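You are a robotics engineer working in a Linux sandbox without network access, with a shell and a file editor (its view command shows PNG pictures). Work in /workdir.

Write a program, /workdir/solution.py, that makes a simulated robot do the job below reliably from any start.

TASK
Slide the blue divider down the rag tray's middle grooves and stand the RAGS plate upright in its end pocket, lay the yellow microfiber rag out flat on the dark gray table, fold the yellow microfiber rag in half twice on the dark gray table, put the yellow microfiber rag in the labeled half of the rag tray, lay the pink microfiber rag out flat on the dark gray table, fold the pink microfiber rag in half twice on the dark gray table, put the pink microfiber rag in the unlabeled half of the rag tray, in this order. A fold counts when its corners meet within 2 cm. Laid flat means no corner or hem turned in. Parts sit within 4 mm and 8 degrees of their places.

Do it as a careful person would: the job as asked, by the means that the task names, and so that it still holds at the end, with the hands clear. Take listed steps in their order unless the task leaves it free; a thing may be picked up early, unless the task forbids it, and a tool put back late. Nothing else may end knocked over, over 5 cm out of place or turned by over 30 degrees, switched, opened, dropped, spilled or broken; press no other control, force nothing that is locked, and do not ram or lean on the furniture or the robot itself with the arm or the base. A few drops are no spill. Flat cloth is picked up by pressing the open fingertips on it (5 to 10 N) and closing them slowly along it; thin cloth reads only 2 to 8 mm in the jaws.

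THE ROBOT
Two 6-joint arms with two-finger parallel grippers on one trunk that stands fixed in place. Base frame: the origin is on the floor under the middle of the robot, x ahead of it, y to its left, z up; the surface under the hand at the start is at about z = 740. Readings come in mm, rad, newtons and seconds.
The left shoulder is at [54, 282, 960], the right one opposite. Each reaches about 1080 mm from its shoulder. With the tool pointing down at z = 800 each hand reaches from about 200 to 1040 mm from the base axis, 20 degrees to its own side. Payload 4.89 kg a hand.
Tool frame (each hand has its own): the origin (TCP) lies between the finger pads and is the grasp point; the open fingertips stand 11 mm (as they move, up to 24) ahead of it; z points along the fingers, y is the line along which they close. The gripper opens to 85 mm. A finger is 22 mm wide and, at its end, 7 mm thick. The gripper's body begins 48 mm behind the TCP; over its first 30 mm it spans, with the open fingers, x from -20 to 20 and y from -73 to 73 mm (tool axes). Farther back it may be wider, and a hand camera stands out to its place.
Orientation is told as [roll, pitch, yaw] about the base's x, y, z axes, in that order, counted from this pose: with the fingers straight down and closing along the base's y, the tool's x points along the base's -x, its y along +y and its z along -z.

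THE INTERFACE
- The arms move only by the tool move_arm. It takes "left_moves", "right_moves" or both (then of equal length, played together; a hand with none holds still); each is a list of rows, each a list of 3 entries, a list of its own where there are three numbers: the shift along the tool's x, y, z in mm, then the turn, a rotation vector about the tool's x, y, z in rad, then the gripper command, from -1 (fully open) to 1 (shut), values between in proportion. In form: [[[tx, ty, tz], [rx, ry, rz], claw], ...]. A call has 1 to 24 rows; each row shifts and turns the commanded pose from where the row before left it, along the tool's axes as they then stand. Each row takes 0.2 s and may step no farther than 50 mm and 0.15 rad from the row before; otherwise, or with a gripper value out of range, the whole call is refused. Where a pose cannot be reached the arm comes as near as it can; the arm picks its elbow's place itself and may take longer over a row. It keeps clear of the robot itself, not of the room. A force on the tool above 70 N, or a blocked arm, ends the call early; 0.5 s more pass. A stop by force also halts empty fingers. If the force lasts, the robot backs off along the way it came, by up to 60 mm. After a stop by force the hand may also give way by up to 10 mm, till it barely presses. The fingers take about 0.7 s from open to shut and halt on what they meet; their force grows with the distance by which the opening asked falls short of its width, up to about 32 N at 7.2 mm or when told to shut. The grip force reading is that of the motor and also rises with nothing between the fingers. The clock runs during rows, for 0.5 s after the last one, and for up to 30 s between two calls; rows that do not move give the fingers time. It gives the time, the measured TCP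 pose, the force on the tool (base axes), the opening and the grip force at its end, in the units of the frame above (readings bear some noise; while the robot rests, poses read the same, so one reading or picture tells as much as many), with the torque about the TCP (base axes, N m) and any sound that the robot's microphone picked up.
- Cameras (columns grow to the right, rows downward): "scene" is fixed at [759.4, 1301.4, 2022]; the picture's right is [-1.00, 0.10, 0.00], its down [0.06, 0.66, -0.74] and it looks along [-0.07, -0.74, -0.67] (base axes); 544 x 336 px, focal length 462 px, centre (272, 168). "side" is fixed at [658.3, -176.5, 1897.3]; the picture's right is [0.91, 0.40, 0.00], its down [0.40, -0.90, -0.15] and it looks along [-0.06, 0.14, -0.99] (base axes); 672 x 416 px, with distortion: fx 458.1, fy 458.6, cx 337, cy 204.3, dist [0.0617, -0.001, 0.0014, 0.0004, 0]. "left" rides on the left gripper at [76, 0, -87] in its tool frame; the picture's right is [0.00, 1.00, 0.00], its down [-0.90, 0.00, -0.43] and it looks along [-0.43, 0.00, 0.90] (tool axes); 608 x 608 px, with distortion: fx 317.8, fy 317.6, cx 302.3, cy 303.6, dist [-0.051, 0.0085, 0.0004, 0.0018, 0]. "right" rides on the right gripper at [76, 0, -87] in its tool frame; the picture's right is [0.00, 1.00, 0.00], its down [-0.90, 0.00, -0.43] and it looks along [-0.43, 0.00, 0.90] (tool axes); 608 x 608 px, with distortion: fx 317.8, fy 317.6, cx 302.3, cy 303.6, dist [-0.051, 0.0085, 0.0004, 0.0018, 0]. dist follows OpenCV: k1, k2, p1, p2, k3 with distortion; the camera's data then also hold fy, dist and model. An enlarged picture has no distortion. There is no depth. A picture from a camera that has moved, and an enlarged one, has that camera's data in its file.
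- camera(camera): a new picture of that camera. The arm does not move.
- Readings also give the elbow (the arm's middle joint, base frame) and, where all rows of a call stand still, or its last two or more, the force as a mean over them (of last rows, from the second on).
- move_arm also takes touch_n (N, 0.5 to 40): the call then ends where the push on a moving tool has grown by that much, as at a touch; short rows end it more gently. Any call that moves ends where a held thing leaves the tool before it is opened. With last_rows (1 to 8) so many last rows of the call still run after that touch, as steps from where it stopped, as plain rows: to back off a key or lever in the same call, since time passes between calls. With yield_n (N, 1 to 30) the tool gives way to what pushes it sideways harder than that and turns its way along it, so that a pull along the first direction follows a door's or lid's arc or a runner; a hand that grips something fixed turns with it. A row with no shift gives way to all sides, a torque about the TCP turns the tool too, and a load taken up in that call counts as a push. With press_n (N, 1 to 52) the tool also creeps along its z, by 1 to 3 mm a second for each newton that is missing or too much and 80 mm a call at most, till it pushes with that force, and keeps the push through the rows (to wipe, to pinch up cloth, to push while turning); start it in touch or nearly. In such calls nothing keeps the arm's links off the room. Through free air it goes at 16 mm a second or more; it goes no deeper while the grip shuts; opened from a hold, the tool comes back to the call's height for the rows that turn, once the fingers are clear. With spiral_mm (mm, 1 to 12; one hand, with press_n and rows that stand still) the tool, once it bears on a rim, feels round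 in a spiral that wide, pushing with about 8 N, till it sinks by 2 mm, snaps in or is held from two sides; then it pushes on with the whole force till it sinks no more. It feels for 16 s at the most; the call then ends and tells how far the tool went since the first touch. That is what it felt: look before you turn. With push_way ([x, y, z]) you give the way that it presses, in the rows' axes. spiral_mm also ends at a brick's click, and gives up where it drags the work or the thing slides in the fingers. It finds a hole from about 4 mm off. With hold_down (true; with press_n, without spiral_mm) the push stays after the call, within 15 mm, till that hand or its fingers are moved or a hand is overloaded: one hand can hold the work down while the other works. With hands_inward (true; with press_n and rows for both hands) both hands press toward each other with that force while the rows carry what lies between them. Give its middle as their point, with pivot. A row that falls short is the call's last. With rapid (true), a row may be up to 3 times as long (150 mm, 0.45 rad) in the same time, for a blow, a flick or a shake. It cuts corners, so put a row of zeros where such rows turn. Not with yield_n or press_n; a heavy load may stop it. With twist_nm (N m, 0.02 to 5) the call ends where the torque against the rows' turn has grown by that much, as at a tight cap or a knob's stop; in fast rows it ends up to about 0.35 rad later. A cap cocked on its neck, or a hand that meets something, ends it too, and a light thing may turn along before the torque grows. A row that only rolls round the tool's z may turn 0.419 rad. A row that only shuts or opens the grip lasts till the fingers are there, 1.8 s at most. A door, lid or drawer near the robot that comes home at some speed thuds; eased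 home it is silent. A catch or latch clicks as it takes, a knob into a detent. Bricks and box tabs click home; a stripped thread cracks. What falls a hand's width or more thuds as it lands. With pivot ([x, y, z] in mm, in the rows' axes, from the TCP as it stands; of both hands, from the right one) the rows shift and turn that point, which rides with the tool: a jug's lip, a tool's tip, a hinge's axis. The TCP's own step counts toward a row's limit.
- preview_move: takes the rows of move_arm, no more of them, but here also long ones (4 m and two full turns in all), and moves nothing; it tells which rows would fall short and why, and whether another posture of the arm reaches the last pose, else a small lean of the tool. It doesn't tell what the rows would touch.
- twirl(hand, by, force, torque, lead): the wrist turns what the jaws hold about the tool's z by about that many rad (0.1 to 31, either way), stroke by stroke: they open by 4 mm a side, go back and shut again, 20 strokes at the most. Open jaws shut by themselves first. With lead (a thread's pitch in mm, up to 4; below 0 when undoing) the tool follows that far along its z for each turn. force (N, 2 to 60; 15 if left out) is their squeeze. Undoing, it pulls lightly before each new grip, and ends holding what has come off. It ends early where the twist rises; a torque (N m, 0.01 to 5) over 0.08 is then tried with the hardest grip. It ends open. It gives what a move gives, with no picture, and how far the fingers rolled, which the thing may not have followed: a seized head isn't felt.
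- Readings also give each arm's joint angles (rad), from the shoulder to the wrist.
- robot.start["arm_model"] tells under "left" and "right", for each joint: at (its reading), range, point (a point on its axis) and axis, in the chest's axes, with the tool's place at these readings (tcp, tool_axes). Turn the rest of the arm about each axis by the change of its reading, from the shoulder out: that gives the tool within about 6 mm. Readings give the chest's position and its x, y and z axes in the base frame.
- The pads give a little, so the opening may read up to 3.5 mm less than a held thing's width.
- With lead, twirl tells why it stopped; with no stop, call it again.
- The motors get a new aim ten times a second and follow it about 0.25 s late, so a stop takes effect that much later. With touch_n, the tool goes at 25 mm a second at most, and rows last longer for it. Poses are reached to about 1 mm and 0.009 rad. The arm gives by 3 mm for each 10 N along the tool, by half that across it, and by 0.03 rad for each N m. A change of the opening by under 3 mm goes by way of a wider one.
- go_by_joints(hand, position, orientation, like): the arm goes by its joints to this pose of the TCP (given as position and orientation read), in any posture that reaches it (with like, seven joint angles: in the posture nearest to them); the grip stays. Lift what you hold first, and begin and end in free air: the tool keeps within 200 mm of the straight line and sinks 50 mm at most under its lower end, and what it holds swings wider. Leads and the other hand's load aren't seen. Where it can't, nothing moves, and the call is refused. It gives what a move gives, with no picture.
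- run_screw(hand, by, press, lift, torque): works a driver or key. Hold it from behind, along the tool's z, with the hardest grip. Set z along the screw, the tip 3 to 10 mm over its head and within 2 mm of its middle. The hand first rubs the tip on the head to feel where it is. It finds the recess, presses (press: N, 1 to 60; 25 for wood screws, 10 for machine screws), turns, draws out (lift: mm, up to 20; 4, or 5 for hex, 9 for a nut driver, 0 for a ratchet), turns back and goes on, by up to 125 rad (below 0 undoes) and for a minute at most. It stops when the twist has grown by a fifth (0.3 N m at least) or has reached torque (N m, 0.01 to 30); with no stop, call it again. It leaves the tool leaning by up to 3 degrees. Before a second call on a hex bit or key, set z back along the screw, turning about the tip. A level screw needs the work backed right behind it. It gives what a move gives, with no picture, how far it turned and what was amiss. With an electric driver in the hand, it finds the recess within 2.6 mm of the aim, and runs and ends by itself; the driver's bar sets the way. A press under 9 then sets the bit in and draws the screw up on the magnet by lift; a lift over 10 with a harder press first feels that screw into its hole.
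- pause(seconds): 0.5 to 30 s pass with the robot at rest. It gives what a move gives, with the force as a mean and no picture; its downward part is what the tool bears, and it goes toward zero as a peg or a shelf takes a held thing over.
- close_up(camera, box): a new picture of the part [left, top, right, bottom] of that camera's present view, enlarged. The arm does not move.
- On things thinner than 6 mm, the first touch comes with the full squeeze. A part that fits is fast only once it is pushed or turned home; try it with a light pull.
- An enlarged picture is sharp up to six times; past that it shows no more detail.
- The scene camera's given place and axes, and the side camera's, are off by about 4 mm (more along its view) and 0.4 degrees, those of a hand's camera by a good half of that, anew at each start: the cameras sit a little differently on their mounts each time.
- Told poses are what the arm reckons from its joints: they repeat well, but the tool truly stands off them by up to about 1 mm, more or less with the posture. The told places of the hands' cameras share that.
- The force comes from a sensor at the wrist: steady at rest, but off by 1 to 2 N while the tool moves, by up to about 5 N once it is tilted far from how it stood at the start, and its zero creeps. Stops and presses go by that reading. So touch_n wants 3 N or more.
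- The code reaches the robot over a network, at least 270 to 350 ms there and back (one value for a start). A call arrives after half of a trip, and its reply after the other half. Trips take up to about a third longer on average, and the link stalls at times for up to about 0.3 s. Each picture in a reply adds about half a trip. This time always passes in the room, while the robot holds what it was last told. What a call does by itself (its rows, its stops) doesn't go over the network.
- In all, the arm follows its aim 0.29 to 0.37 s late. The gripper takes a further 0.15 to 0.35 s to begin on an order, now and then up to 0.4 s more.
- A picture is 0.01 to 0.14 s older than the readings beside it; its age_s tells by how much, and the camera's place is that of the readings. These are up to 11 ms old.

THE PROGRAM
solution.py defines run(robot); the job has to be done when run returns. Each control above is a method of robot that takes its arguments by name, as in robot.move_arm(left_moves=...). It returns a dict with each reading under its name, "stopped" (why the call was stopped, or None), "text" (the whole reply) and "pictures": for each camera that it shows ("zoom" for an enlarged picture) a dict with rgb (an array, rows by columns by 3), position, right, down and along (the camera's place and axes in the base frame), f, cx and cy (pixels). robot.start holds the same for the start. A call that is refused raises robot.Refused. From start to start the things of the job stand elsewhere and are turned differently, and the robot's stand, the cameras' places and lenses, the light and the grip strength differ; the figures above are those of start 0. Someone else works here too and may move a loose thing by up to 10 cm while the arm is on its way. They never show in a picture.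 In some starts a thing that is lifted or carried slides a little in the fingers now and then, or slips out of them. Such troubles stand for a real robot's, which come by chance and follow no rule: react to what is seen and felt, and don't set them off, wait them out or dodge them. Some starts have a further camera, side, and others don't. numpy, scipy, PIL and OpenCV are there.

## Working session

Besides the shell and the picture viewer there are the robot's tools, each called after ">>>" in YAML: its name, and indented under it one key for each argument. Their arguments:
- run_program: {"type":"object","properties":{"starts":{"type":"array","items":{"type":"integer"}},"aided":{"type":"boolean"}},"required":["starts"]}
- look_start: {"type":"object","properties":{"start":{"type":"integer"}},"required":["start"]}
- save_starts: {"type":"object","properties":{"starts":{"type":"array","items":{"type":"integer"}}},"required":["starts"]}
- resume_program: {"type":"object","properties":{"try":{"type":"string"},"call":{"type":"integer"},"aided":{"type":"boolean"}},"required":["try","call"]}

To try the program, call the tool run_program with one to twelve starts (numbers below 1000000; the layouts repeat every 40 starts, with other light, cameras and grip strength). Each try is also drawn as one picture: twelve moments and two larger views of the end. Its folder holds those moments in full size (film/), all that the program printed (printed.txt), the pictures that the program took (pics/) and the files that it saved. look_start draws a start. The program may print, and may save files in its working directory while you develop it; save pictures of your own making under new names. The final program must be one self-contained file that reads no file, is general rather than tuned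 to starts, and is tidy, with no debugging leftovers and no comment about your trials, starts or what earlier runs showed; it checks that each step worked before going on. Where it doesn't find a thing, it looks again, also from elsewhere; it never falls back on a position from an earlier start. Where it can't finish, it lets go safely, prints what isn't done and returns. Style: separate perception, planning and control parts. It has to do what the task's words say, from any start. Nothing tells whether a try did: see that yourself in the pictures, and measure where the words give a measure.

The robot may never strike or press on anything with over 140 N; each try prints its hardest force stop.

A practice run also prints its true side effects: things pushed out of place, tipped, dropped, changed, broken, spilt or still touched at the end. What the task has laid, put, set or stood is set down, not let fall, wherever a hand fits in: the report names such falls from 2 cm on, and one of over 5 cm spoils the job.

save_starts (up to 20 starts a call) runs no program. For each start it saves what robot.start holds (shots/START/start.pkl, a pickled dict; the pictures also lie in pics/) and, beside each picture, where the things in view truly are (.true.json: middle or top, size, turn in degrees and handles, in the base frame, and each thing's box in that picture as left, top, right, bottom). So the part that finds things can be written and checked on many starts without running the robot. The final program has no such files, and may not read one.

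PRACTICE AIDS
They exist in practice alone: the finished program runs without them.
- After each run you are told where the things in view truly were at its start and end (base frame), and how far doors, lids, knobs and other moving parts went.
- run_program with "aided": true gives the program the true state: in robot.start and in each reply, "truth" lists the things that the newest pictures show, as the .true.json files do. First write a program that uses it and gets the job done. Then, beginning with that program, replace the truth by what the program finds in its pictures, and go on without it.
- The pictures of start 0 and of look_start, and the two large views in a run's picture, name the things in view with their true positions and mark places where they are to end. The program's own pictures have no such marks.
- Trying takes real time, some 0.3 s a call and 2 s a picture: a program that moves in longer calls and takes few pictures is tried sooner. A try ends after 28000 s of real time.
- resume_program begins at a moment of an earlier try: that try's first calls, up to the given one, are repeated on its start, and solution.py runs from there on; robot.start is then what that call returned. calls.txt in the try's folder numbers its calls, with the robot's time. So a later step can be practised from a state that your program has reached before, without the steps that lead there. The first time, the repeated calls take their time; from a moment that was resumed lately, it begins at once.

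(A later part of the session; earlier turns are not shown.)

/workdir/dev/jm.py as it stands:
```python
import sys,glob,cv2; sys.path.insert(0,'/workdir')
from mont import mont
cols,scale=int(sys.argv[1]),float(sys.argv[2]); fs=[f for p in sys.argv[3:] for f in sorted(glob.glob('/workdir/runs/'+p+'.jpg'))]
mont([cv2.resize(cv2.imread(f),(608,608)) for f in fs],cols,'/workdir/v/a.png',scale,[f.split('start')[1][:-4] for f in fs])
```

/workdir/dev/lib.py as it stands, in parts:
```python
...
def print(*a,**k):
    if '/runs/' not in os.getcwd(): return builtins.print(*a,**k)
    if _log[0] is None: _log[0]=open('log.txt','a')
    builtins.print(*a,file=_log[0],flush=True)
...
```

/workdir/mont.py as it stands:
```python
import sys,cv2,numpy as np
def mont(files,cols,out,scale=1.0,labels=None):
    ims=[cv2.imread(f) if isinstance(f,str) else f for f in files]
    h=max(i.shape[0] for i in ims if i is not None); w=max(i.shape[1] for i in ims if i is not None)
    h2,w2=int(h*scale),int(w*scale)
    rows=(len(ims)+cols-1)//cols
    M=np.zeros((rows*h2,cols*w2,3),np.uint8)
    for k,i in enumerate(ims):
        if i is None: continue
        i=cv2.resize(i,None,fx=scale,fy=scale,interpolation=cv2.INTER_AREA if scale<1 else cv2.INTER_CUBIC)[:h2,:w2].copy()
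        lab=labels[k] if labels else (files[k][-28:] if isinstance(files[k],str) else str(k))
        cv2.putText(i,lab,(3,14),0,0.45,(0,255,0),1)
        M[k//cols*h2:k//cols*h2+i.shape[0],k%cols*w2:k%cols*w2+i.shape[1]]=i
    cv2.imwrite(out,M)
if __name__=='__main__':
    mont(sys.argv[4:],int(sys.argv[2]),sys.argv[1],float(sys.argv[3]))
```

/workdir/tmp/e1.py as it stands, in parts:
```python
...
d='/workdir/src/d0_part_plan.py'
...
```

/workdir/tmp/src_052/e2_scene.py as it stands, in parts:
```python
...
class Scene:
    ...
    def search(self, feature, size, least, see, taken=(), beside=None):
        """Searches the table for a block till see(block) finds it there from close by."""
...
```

View /workdir/v/a.png

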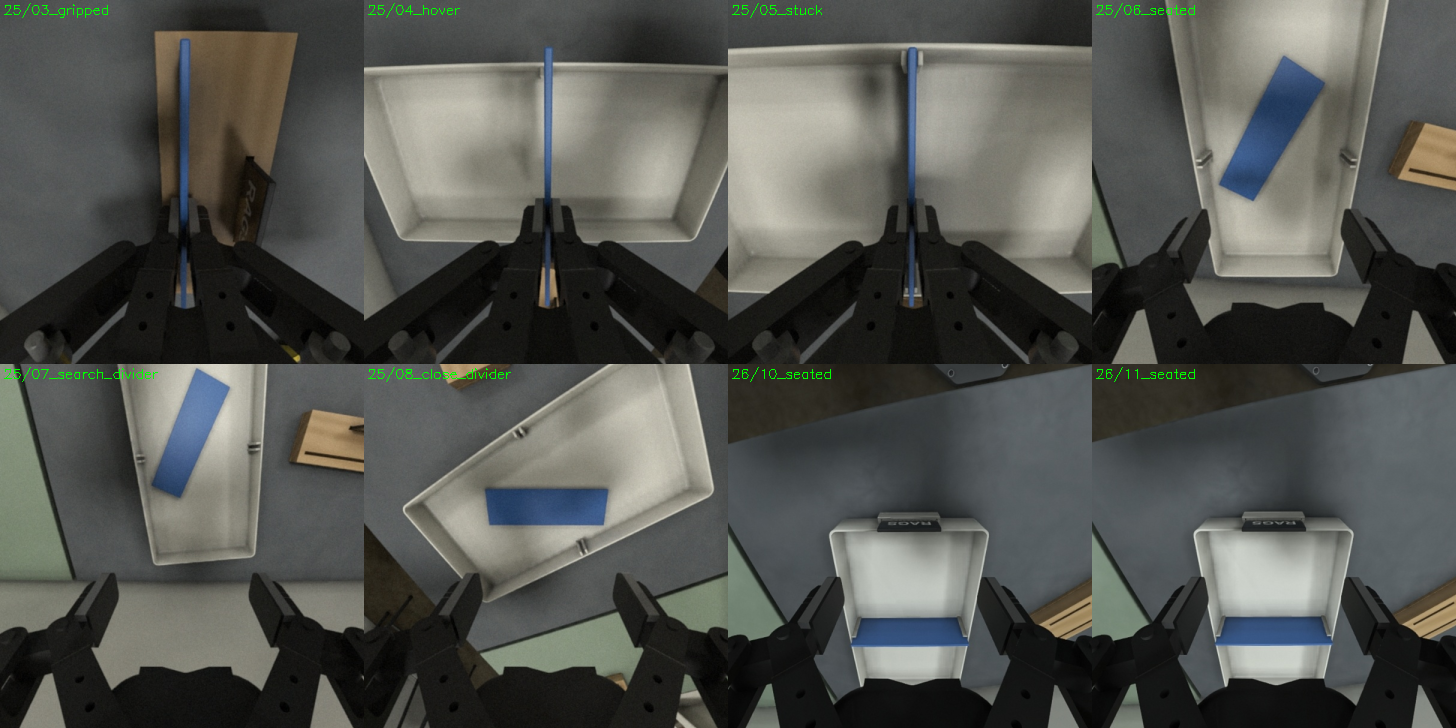

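```bash
cd /workdir && python3 - <<'EOF'
import re,glob,collections,numpy as np
D=collections.defaultdict(list)
for f in sorted(glob.glob('runs/0[45]*/log.txt')):
    part='?'; L=open(f).read().split('\n')
    for i,l in enumerate(L):
        m=re.search(r'TOP \d+ \d+_(see|anew|search|close)_(\w+)',l)
        if m: part=m[2]
        m=re.match(r'\s+ended \[\s*(-?[\d.]+)\s+(-?[\d.]+)\s+(-?[\d.]+)',l)
        if m:
            nxt=next((x for x in L[i+1:i+4] if x.startswith('[') or x.startswith('TOP')),'')
            prev=[x for x in L[max(0,i-8):i] if 'lower_into' in x or 'take_lying' in x]
            if not prev: D[part].append((round(-float(m[3])/10-6),f[5:16]))
for k,v in D.items():
    print(k,sorted(collections.Counter(a for a,_ in v).items())); print([x for x in v if x[0]>7][:60])
EOF
grep -n 'pinch_up\|take_lying\|RETRY' runs/053_start25/log.txt | cut -c1-240; grep -n -B4 'RETRY' runs/053_start22/log.txt | cut -c1-240
```

```text
divider [(-7, 1), (-6, 3), (-5, 11), (-4, 2), (0, 22), (1, 17), (2, 6), (4, 1), (17, 3), (43, 2), (44, 8), (45, 1), (46, 1), (52, 1)]
[(45, '048_start20'), (43, '050_start24'), (44, '051_start17'), (44, '051_start20'), (43, '051_start20'), (44, '051_start20'), (44, '051_start20'), (46, '051_start20'), (44, '051_start25'), (44, '051_start25'), (44, '051_start25'), (52, '051_start25'), (44, '051_start25'), (17, '053_start25'), (17, '053_start25'), (17, '053_start25')]
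plate [(-7, 4), (-6, 25), (-5, 1), (-3, 3), (-2, 12), (1, 2), (3, 1), (4, 25), (5, 4), (6, 2), (7, 1), (8, 1), (9, 2)]
[(9, '040_start17'), (8, '044_start16'), (9, '048_start21')]
44:RETRY install the divider catches on an edge
48:RETRY install stopped in row 12 (right hand): the held thing left the tool; the commanded pose is now the measured one
61:[116.4 #58] pinch_up:1812 n=7 l [480, 427, 1000] F[0.7, 0.0, 0.0] w85.1 r [804, -462, 817] F[0.1, 0.4, 0.1] w71.9
62:[117.7 #59] pinch_up:1813 n=2 r [805, -462, 774] F[-0.3, 1.0, -0.1] w71.9
63:[120.3 #60] pinch_up:1814 n=10 touch_n r [804, -462, 760] F[0.1, 0.1, 0.9] w71.9 stopped in row 9 (right hand): the force on the tool changed by as much as was asked; the commanded pose now lies on the row's line, as far along as the too
64:[123.0 #61] pinch_up:1817 n=9 r [804, -460, 764] F[1.2, 2.5, 2.3] w57.6
65:[125.6 #62] pinch_up:1820 n=8 r [804, -463, 885] F[-0.4, 0.6, -1.0] w57.6
66:[128.2 #63] take_lying:1829 n=14 l [480, 429, 1000] F[-0.3, -0.7, -0.5] w85.1 r [698, -222, 883] F[-0.3, 0.4, -1.3] w53.7 stopped in row 9 (right hand): the held thing left the tool; the commanded pose is now the measured one
67:RETRY install stopped in row 9 (right hand): the held thing left the tool; the commanded pose is now the measured one
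72:RETRY install the divider has slipped out of the fingers
88:[182.6 #84] pinch_up:1812 n=6 l [481, 432, 1000] F[0.5, 0.2, -0.2] w85.1 r [642, -276, 818] F[-0.2, -0.1, -0.2] w71.9
89:[183.9 #85] pinch_up:1813 n=2 r [641, -278, 772] F[0.8, 0.7, -0.8] w71.9
90:[186.7 #86] pinch_up:1814 n=10 touch_n r [640, -277, 756] F[-0.8, 1.3, 0.6] w71.9 stopped in row 9 (right hand): the force on the tool changed by as much as was asked; the commanded pose now lies on the row's line, as far along as the to
91:[189.4 #87] pinch_up:1817 n=9 r [640, -278, 760] F[0.2, 1.6, 2.1] w57.6
92:[191.9 #88] pinch_up:1820 n=8 r [641, -278, 884] F[0.5, 1.2, -1.3] w57.6
93:[194.8 #89] take_lying:1829 n=9 l [480, 430, 1000] F[0.1, 0.2, -0.4] w85.1 r [600, 1, 886] F[-0.4, 1.4, -0.4] w54.3 heard: thud stopped in row 9 (right hand): the held thing left the tool; the commanded pose is now the measured one
94:RETRY install stopped in row 9 (right hand): the held thing left the tool; the commanded pose is now the measured one
99:RETRY install the divider has slipped out of the fingers
115:[249.7 #110] pinch_up:1812 n=8 l [480, 431, 1000] F[0.4, -0.2, -0.4] w85.1 r [549, 14, 817] F[-0.2, 0.8, -0.2] w72.4
116:[251.0 #111] pinch_up:1813 n=2 r [547, 15, 772] F[0.0, 0.0, -0.4] w72.4
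117:[253.9 #112] pinch_up:1814 n=10 touch_n r [548, 15, 755] F[0.3, 0.3, 0.5] w72.4 stopped in row 10 (right hand): the force on the tool changed by as much as was asked; the commanded pose now lies on the row's line, as far along as the to
118:[256.6 #113] pinch_up:1817 n=9 r [547, 14, 759] F[-1.1, 0.0, 2.7] w58.1
119:[259.2 #114] pinch_up:1820 n=8 r [546, 14, 884] F[0.1, 1.2, -1.6] w58.1
120:[260.9 #115] take_lying:1829 n=4 l [480, 430, 1000] F[0.8, -0.4, -0.1] w85.1 r [599, 0, 886] F[-1.3, 0.5, -0.8] w58.1
121:[262.9 #116] take_lying:1833 n=5 r [509, 0, 820] F[0.8, 1.2, -0.4] w58.1
127:[275.1 #121] take_lying:1836 n=12 l [480, 430, 1000] F[-0.1, 0.2, -0.5] w85.1 r [436, -1, 800] F[0.1, -0.2, 0.5] w48.8
129:[282.2 #123] take_lying:1838 n=21 r [496, 1, 785] F[-0.1, 0.3, -0.9] w4.0
131:[285.5 #125] take_lying:1841 n=9 r [595, 0, 885] F[-0.1, 0.5, -1.3] w4.0
23-TOP 22 03_gripped
24-offset -0.37
25-[45.3 #25] grip:1767 n=6 r [789, -74, 885] F[0.1, -0.3, -0.3] w0.0
26-[46.4 #26] look_from:1540 n=12 l [480, 430, 1000] F[-0.5, -0.3, 0.1] w85.2 r [789, -74, 885] F[0.0, 0.2, -0.4] w0.0 stopped in row 1 (right hand): the held thing left the tool; the commanded pose is now the measured one
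27:RETRY install stopped in row 1 (right hand): the held thing left the tool; the commanded pose is now the measured one
--
30-TOP 22 04_seated
31-[58.7 #31] look_from:1540 n=7 l [480, 430, 1000] F[-0.4, 0.5, 0.1] w85.2 r [851, -80, 1019] F[-0.3, 0.1, -0.2] w85.2
32-TOP 22 05_search_divider
33-slab 0.8 [789.4 -74.8 795. ] [-0.1 -9.9  1.1]
34:RETRY install no clear way for the arms
```

```bash
cd /workdir && sed -n 34,62p runs/053_start22/log.txt | cut -c1-200 | sed 's/l \[4[78][0-9], 4[23][0-9], 1000\] F[^w]*w8[45].[0-9]//'; echo; grep -n 'RETRY\|slab\|TOP' runs/052_start255/log.txt | head -24 | cut -c1-170; grep -B3 -m1 RETRY runs/052_start255/log.txt | cut -c1-200;  grep -B3 'RETRY' runs/051_start219/log.txt | head -24 | cut -c1-200; cat tmp/t_r.py; cat tmp/p3.py
```

```text
RETRY install no clear way for the arms
[67.3 #33] look_from:1540 n=8  r [747, -545, 1028] F[0.1, 0.6, -0.1] w85.2
[71.6 #35] look_from:1540 n=7  r [742, -468, 911] F[-0.1, 0.0, 0.6] w85.2
TOP 22 06_seated
[74.8 #37] look_from:1540 n=7 l [480, 430, 1001] F[-0.4, 0.6, 0.1] w85.2 r [886, -93, 1016] F[0.3, 0.6, 0.2] w85.2
TOP 22 07_search_divider
slab 0.84 [776.1 -31.8 675. ] [ 3.4 -9.4  1. ]
[83.5 #39] look_from:1540 n=7  r [661, -331, 1140] F[0.4, 0.8, 0.0] w85.2
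TOP 22 08_search_divider
slab 0.77 [808.9 -56.9 758.4] [3.4 7.3 5.9]
[91.2 #41] look_from:1540 n=6  r [740, -29, 1139] F[0.4, -0.5, 0.0] w85.2
TOP 22 09_search_divider
slab 0.74 [790.7 -75.4 791.6] [-0.7  9.5  3.1]
[99.5 #43] look_from:1540 n=8 l [660, 328, 1139] F[-0.8, 0.5, 0.5] w85.2 r [480, -430, 1000] F[0.3, 0.4, 0.5] w85.2
TOP 22 10_search_divider
slab 0.72 [1086.6 -577.1   93.5] [-4.8 -7.8  3.9]
[107.9 #45] look_from:1540 n=7  r [801, -400, 1140] F[-0.5, -0.1, 0.3] w85.2
TOP 22 11_search_divider
slab 0.76 [852.5 127.  453.2] [-5.3 -7.6  3.8]
[115.8 #47] look_from:1540 n=7 l [801, 329, 1139] F[-0.4, 1.0, 0.0] w85.2 r [480, -430, 999] F[0.1, 0.3, 0.4] w85.2
TOP 22 12_search_divider
slab 0.83 [ 853.1 -520.8  223.8] [ 6.4 -7.7  0.6]
[123.8 #49] look_from:1540 n=7 l [560, 31, 1140] F[0.0, 0.7, 0.1] w85.2 r [480, -430, 1000] F[-0.2, 0.3, -0.1] w85.2
TOP 22 13_search_divider
slab 0.89 [826.2 -81.9 728.8] [-2.2  5.5  8. ]
[133.3 #51] look_from:1540 n=8 l [482, 430, 998] F[-0.3, 0.4, -0.4] w85.2 r [828, -83, 939] F[-0.4, 0.2, -0.1] w85.2
[138.2 #53] look_from:1540 n=12  r [826, -81, 938] F[-0.1, 0.1, 0.1] w85.2
TOP 22 14_close_divider
slab 0.62 [790.1 -73.3 793.5] [ 1.7 -9.6  2.2]

14:TOP 255 01_holder
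18:TOP 255 02_holder
27:TOP 255 03_holder
31:TOP 255 04_see_divider
36:TOP 255 05_gripped
40:TOP 255 06_hover
49:TOP 255 07_seated
52:TOP 255 08_see_plate
57:TOP 255 09_gripped
62:RETRY install test drop 0.05
65:TOP 255 10_seated
67:TOP 255 11_search_plate
68:slab 0.65 [ 863.  -100.1  811.5] [ 0.5 -2.8  9.6]
70:TOP 255 12_search_plate
71:slab 0.67 [816.1 -54.  804.8] [ 7.  -7.   1.6]
73:TOP 255 13_search_plate
74:slab 0.67 [785.5 -71.9 967.2] [ 1.4 -5.8  8. ]
76:TOP 255 14_search_plate
77:slab 0.62 [842.8  24.7 768.5] [1.5 0.5 9.9]
79:TOP 255 15_search_plate
80:slab 0.67 [805.9 -33.  729.8] [-1.3  1.2  9.8]
82:TOP 255 16_search_plate
83:slab 0.67 [802.4  36.9 852.9] [-9.8  1.7  0.5]
85:TOP 255 17_search_plate
[99.8 #51] grip:1767 n=6 r [817, -41, 885] F[-0.1, 0.2, -0.6] w4.4
[101.8 #52] mishap:2338 n=5 r [788, -66, 885] F[0.6, 0.5, -0.4] w16.0
[103.8 #53] mishap:2339 n=4 r [788, -66, 885] F[0.8, 0.7, -0.1] w0.0
RETRY install test drop 0.05
[77.3 #41] grip:1729 n=6 r [754, -7, 885] F[0.2, -0.7, -0.4] w4.6
[80.3 #42] mishap:2291 n=10 r [592, -285, 885] F[0.5, -0.3, 0.4] w16.0
[82.7 #43] mishap:2292 n=4 r [592, -285, 885] F[0.3, -0.1, 0.0] w0.0
RETRY install test drop 0.6
--
[153.9 #72] look_from:1503 n=7 l [480, 430, 1000] F[0.0, 0.4, 0.1] w85.1 r [842, 9, 929] F[1.0, -1.4, -0.5] w85.1
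TOP 219 21_holder
holder [776.1  -4.7] 103.1 0.89 -9.5 -47.0
RETRY install the plate is not in its holder
--
[214.1 #96] grip:1722 n=3 r [755, -12, 805] F[0.7, -0.4, 0.4] w0.0
[217.6 #97] let_go:1832 n=10 r [755, -12, 805] F[1.1, -0.6, 0.3] w23.6
[219.0 #98] let_go:1833 n=2 r [755, -12, 855] F[0.6, -0.8, -0.2] w23.6
RETRY install the fingers miss the plate
--
[292.7 #127] look_from:1503 n=7 l [479, 430, 1000] F[0.0, 0.0, -0.3] w85.1 r [842, 9, 929] F[0.5, -1.4, 0.3] w85.1
TOP 219 44_holder
holder [776.1  -4.7] 103.1 0.9 -8.5 -49.0
RETRY install the plate is not in its holder
--
[369.1 #157] look_from:1503 n=7 l [480, 430, 1000] F[-0.4, 0.0, -0.4] w85.1 r [842, 8, 930] F[-0.2, -0.5, -0.4] w85.1
TOP 219 58_holder
holder [776.1  -4.7] 103.1 0.89 -9.0 -45.5
RETRY install the plate is not in its holder


def run(robot):
    robot = dev.Spy(robot)
    arms = Arms(robot); scene = Scene(arms)
    def mishap(W):
        if (W.part is PLATE) != bool(dev.n % 2): return
        share = (0.05, 0.35, 0.6, 0.85, 1.03, 0.2, 0.95)[(dev.n // 40 + dev.n // 2) % 7]
        a = arms.aim("right"); b = unwound("right", aloft("right", grip_pose(W.part, W.part.seated(scene.tray), W.flip), CARRY_Z))
        p = a.toward(b, share); way = unit(b.point - a.point)
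        arms.move({"right": [p.but(point=p.point - way * 30), p.but(opening=16, point=p.point - way * 15), p.but(opening=16), p.but(opening=16, point=p.point + way * 15), p.but(opening=16, point=p.point + way * 30)]})
        arms.move({"right": [arms.aim("right").but(opening=0, rows=4)]})
        raise Trouble(f"test drop {share}")
    dev.mishap = mishap
    retried(scene.survey)
    def parts():
        for part in (DIVIDER, PLATE):
            PartWork(arms, scene, part).fit()
            dev.result('FITTED', part.name, int(arms.reading['clock']))
            if not dev.n % 2: break
    def cloth():
        retried(scene.put_back); scene.choose_work_places(); retried(ClothWork(arms, scene, "pink").park)
        ClothWork(arms, scene, "yellow").put_away(labeled=True)
        ClothWork(arms, scene, "pink").put_away(labeled=False)
    for step in (parts,):
        try:
            step()
        except Trouble as e:
            dev.result('TROUBLE', e)
    arms.go({})
    dev.result('end', arms.reading['clock'])
from p1 import *
def scene(n):
    T=truth(n); tab=np.array(T['dark gray table']['top']); table=L.Table(tab[0]-300,tab[1]+615)
    lab,unl=(np.array(T[k+' half of the rag tray']['top'][:2]) for k in('labeled','unlabeled'))
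    a=np.radians(T['rag tray']['yaw']+90); a=a if L.direction(a)@(lab-unl)>0 else a+np.pi
    tray=L.Block(np.array(T['rag tray']['centre'][:2])-4.5*L.direction(a),a,L.TRAY_SIZE)
    dv,pl=(np.array(T[k]['centre'][:2]) for k in('tray divider','label plate')); a=np.radians(T['tray divider']['yaw']); a=a if L.across(L.direction(a))@(pl-dv)>0 else a+np.pi
    return table,tray,L.Block((dv+pl)/2,a,L.HOLDER_SIZE)
if __name__=='__main__':
  for n in range(20):
    table,tray,holder=scene(n); out=[]
    for p in (L.DIVIDER,L.PLATE):
      try:
        a=L.reach_shift(L.grip_pose(p,p.seated(tray)).raised(50),tray,[holder],table)
        if a is not None: L.shift_path(tray,tray.shifted(a)); tray=tray.shifted(a)
        b=L.reach_shift(L.grip_pose(p,p.standing(holder)).raised(30),holder,[tray],table)
        if b is not None: path=L.shift_path(holder,holder.shifted(b)); holder=holder.shifted(b); out.append(path[0].lean)
        out+=[a,b,np.round(L.plan_flips(p,p.standing(holder),p.seated(tray)))]
      except L.Trouble as e: out.append(str(e))
    print(n,table.front,tray.middle.round(),round(np.degrees(L.wrap(tray.angle))),holder.middle.round(),round(np.degrees(L.wrap(holder.angle))),round(L.gap_between(tray.outline,holder.outline)),*out)
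```

```bash
cd /workdir && sed -n 63,90p runs/053_start22/log.txt | cut -c1-160 | sed 's/l \[4[78][0-9], 4[23][0-9], 1000\] F[^w]*w8[45].[0-9]//' | grep -v look_from; python3 dev/jm.py 4 0.6 '053_start22/05*' '053_start22/07*' '053_start22/14*' '053_start22/1[5-6]*' '052_start255/11*' '051_start219/11*' '051_start219/12*'
```

```text
nearer None None
TOP 22 15_see_divider
standing (array([789.1, -74.6]), np.float64(102.67), array([-1.9, -0.8]))
[150.7 #57] grip:1758 n=3  r [789, -74, 841] F[-0.1, 0.0, 0.1] w26.0
[153.3 #58] grip:1759 n=8 touch_n r [789, -74, 799] F[0.3, 0.2, 0.6] w26.0
[155.8 #59] grip:1760 n=3 r [789, -75, 801] F[-0.2, 0.3, -0.2] w4.0
TOP 22 16_gripped
offset 0.38
[158.8 #61] grip:1767 n=6 r [790, -74, 884] F[-0.2, 0.0, -0.5] w4.0
[162.6 #62] lower_into_tray:1888 n=13  r [745, -467, 885] F[-0.3, 0.4, -0.4] w4.0
[164.0 #63] lower:1847 n=2 r [743, -468, 834] F[-0.7, 0.3, 0.0] w4.0
[169.2 #64] lower:1848 n=24 touch_n r [743, -468, 799] F[0.1, 0.4, 1.0] w4.0 stopped in row 21 (right hand): the force on the tool changed by as much as was ask
  ended [  -3.   -4. -379.] 2 [-0.  1.] [-0.07, 0.01, 0.03]
[171.5 #65] grip_anew:1899 n=6 r [744, -468, 799] F[0.0, 0.2, 0.4] w8.1
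[175.0 #66] grip_anew:1900 n=9 r [743, -468, 797] F[0.4, 0.1, 0.3] w4.0
[176.8 #67] grip_anew:1901 n=4 r [743, -468, 828] F[-0.1, 0.4, -0.4] w4.0
TOP 22 17_anew_divider
TOP 22 18_hover
tray (array([-0.4, -0.4]), np.float64(0.04))
[183.1 #71] lower:1847 n=1 r [742, -467, 858] F[0.1, 0.7, -0.2] w4.0
[188.9 #72] lower:1848 n=24 touch_n r [742, -467, 815] F[-0.2, -0.1, -0.5] w4.0
[192.2 #73] lower:1848 n=13 touch_n r [742, -468, 797] F[0.2, 0.1, 0.7] w4.0 stopped in row 12 (right hand): the force on the tool changed by as much as was ask
  ended [ -5.  -5. -60.] -2 [-2. -0.] [-0.05, 0.01, 0.04]
[195.3 #74] let_go:1880 n=10 r [742, -468, 798] F[0.1, 0.4, 0.2] w23.1
[196.8 #75] let_go:1881 n=2 r [742, -467, 847] F[-0.1, 0.1, -0.4] w23.1
```

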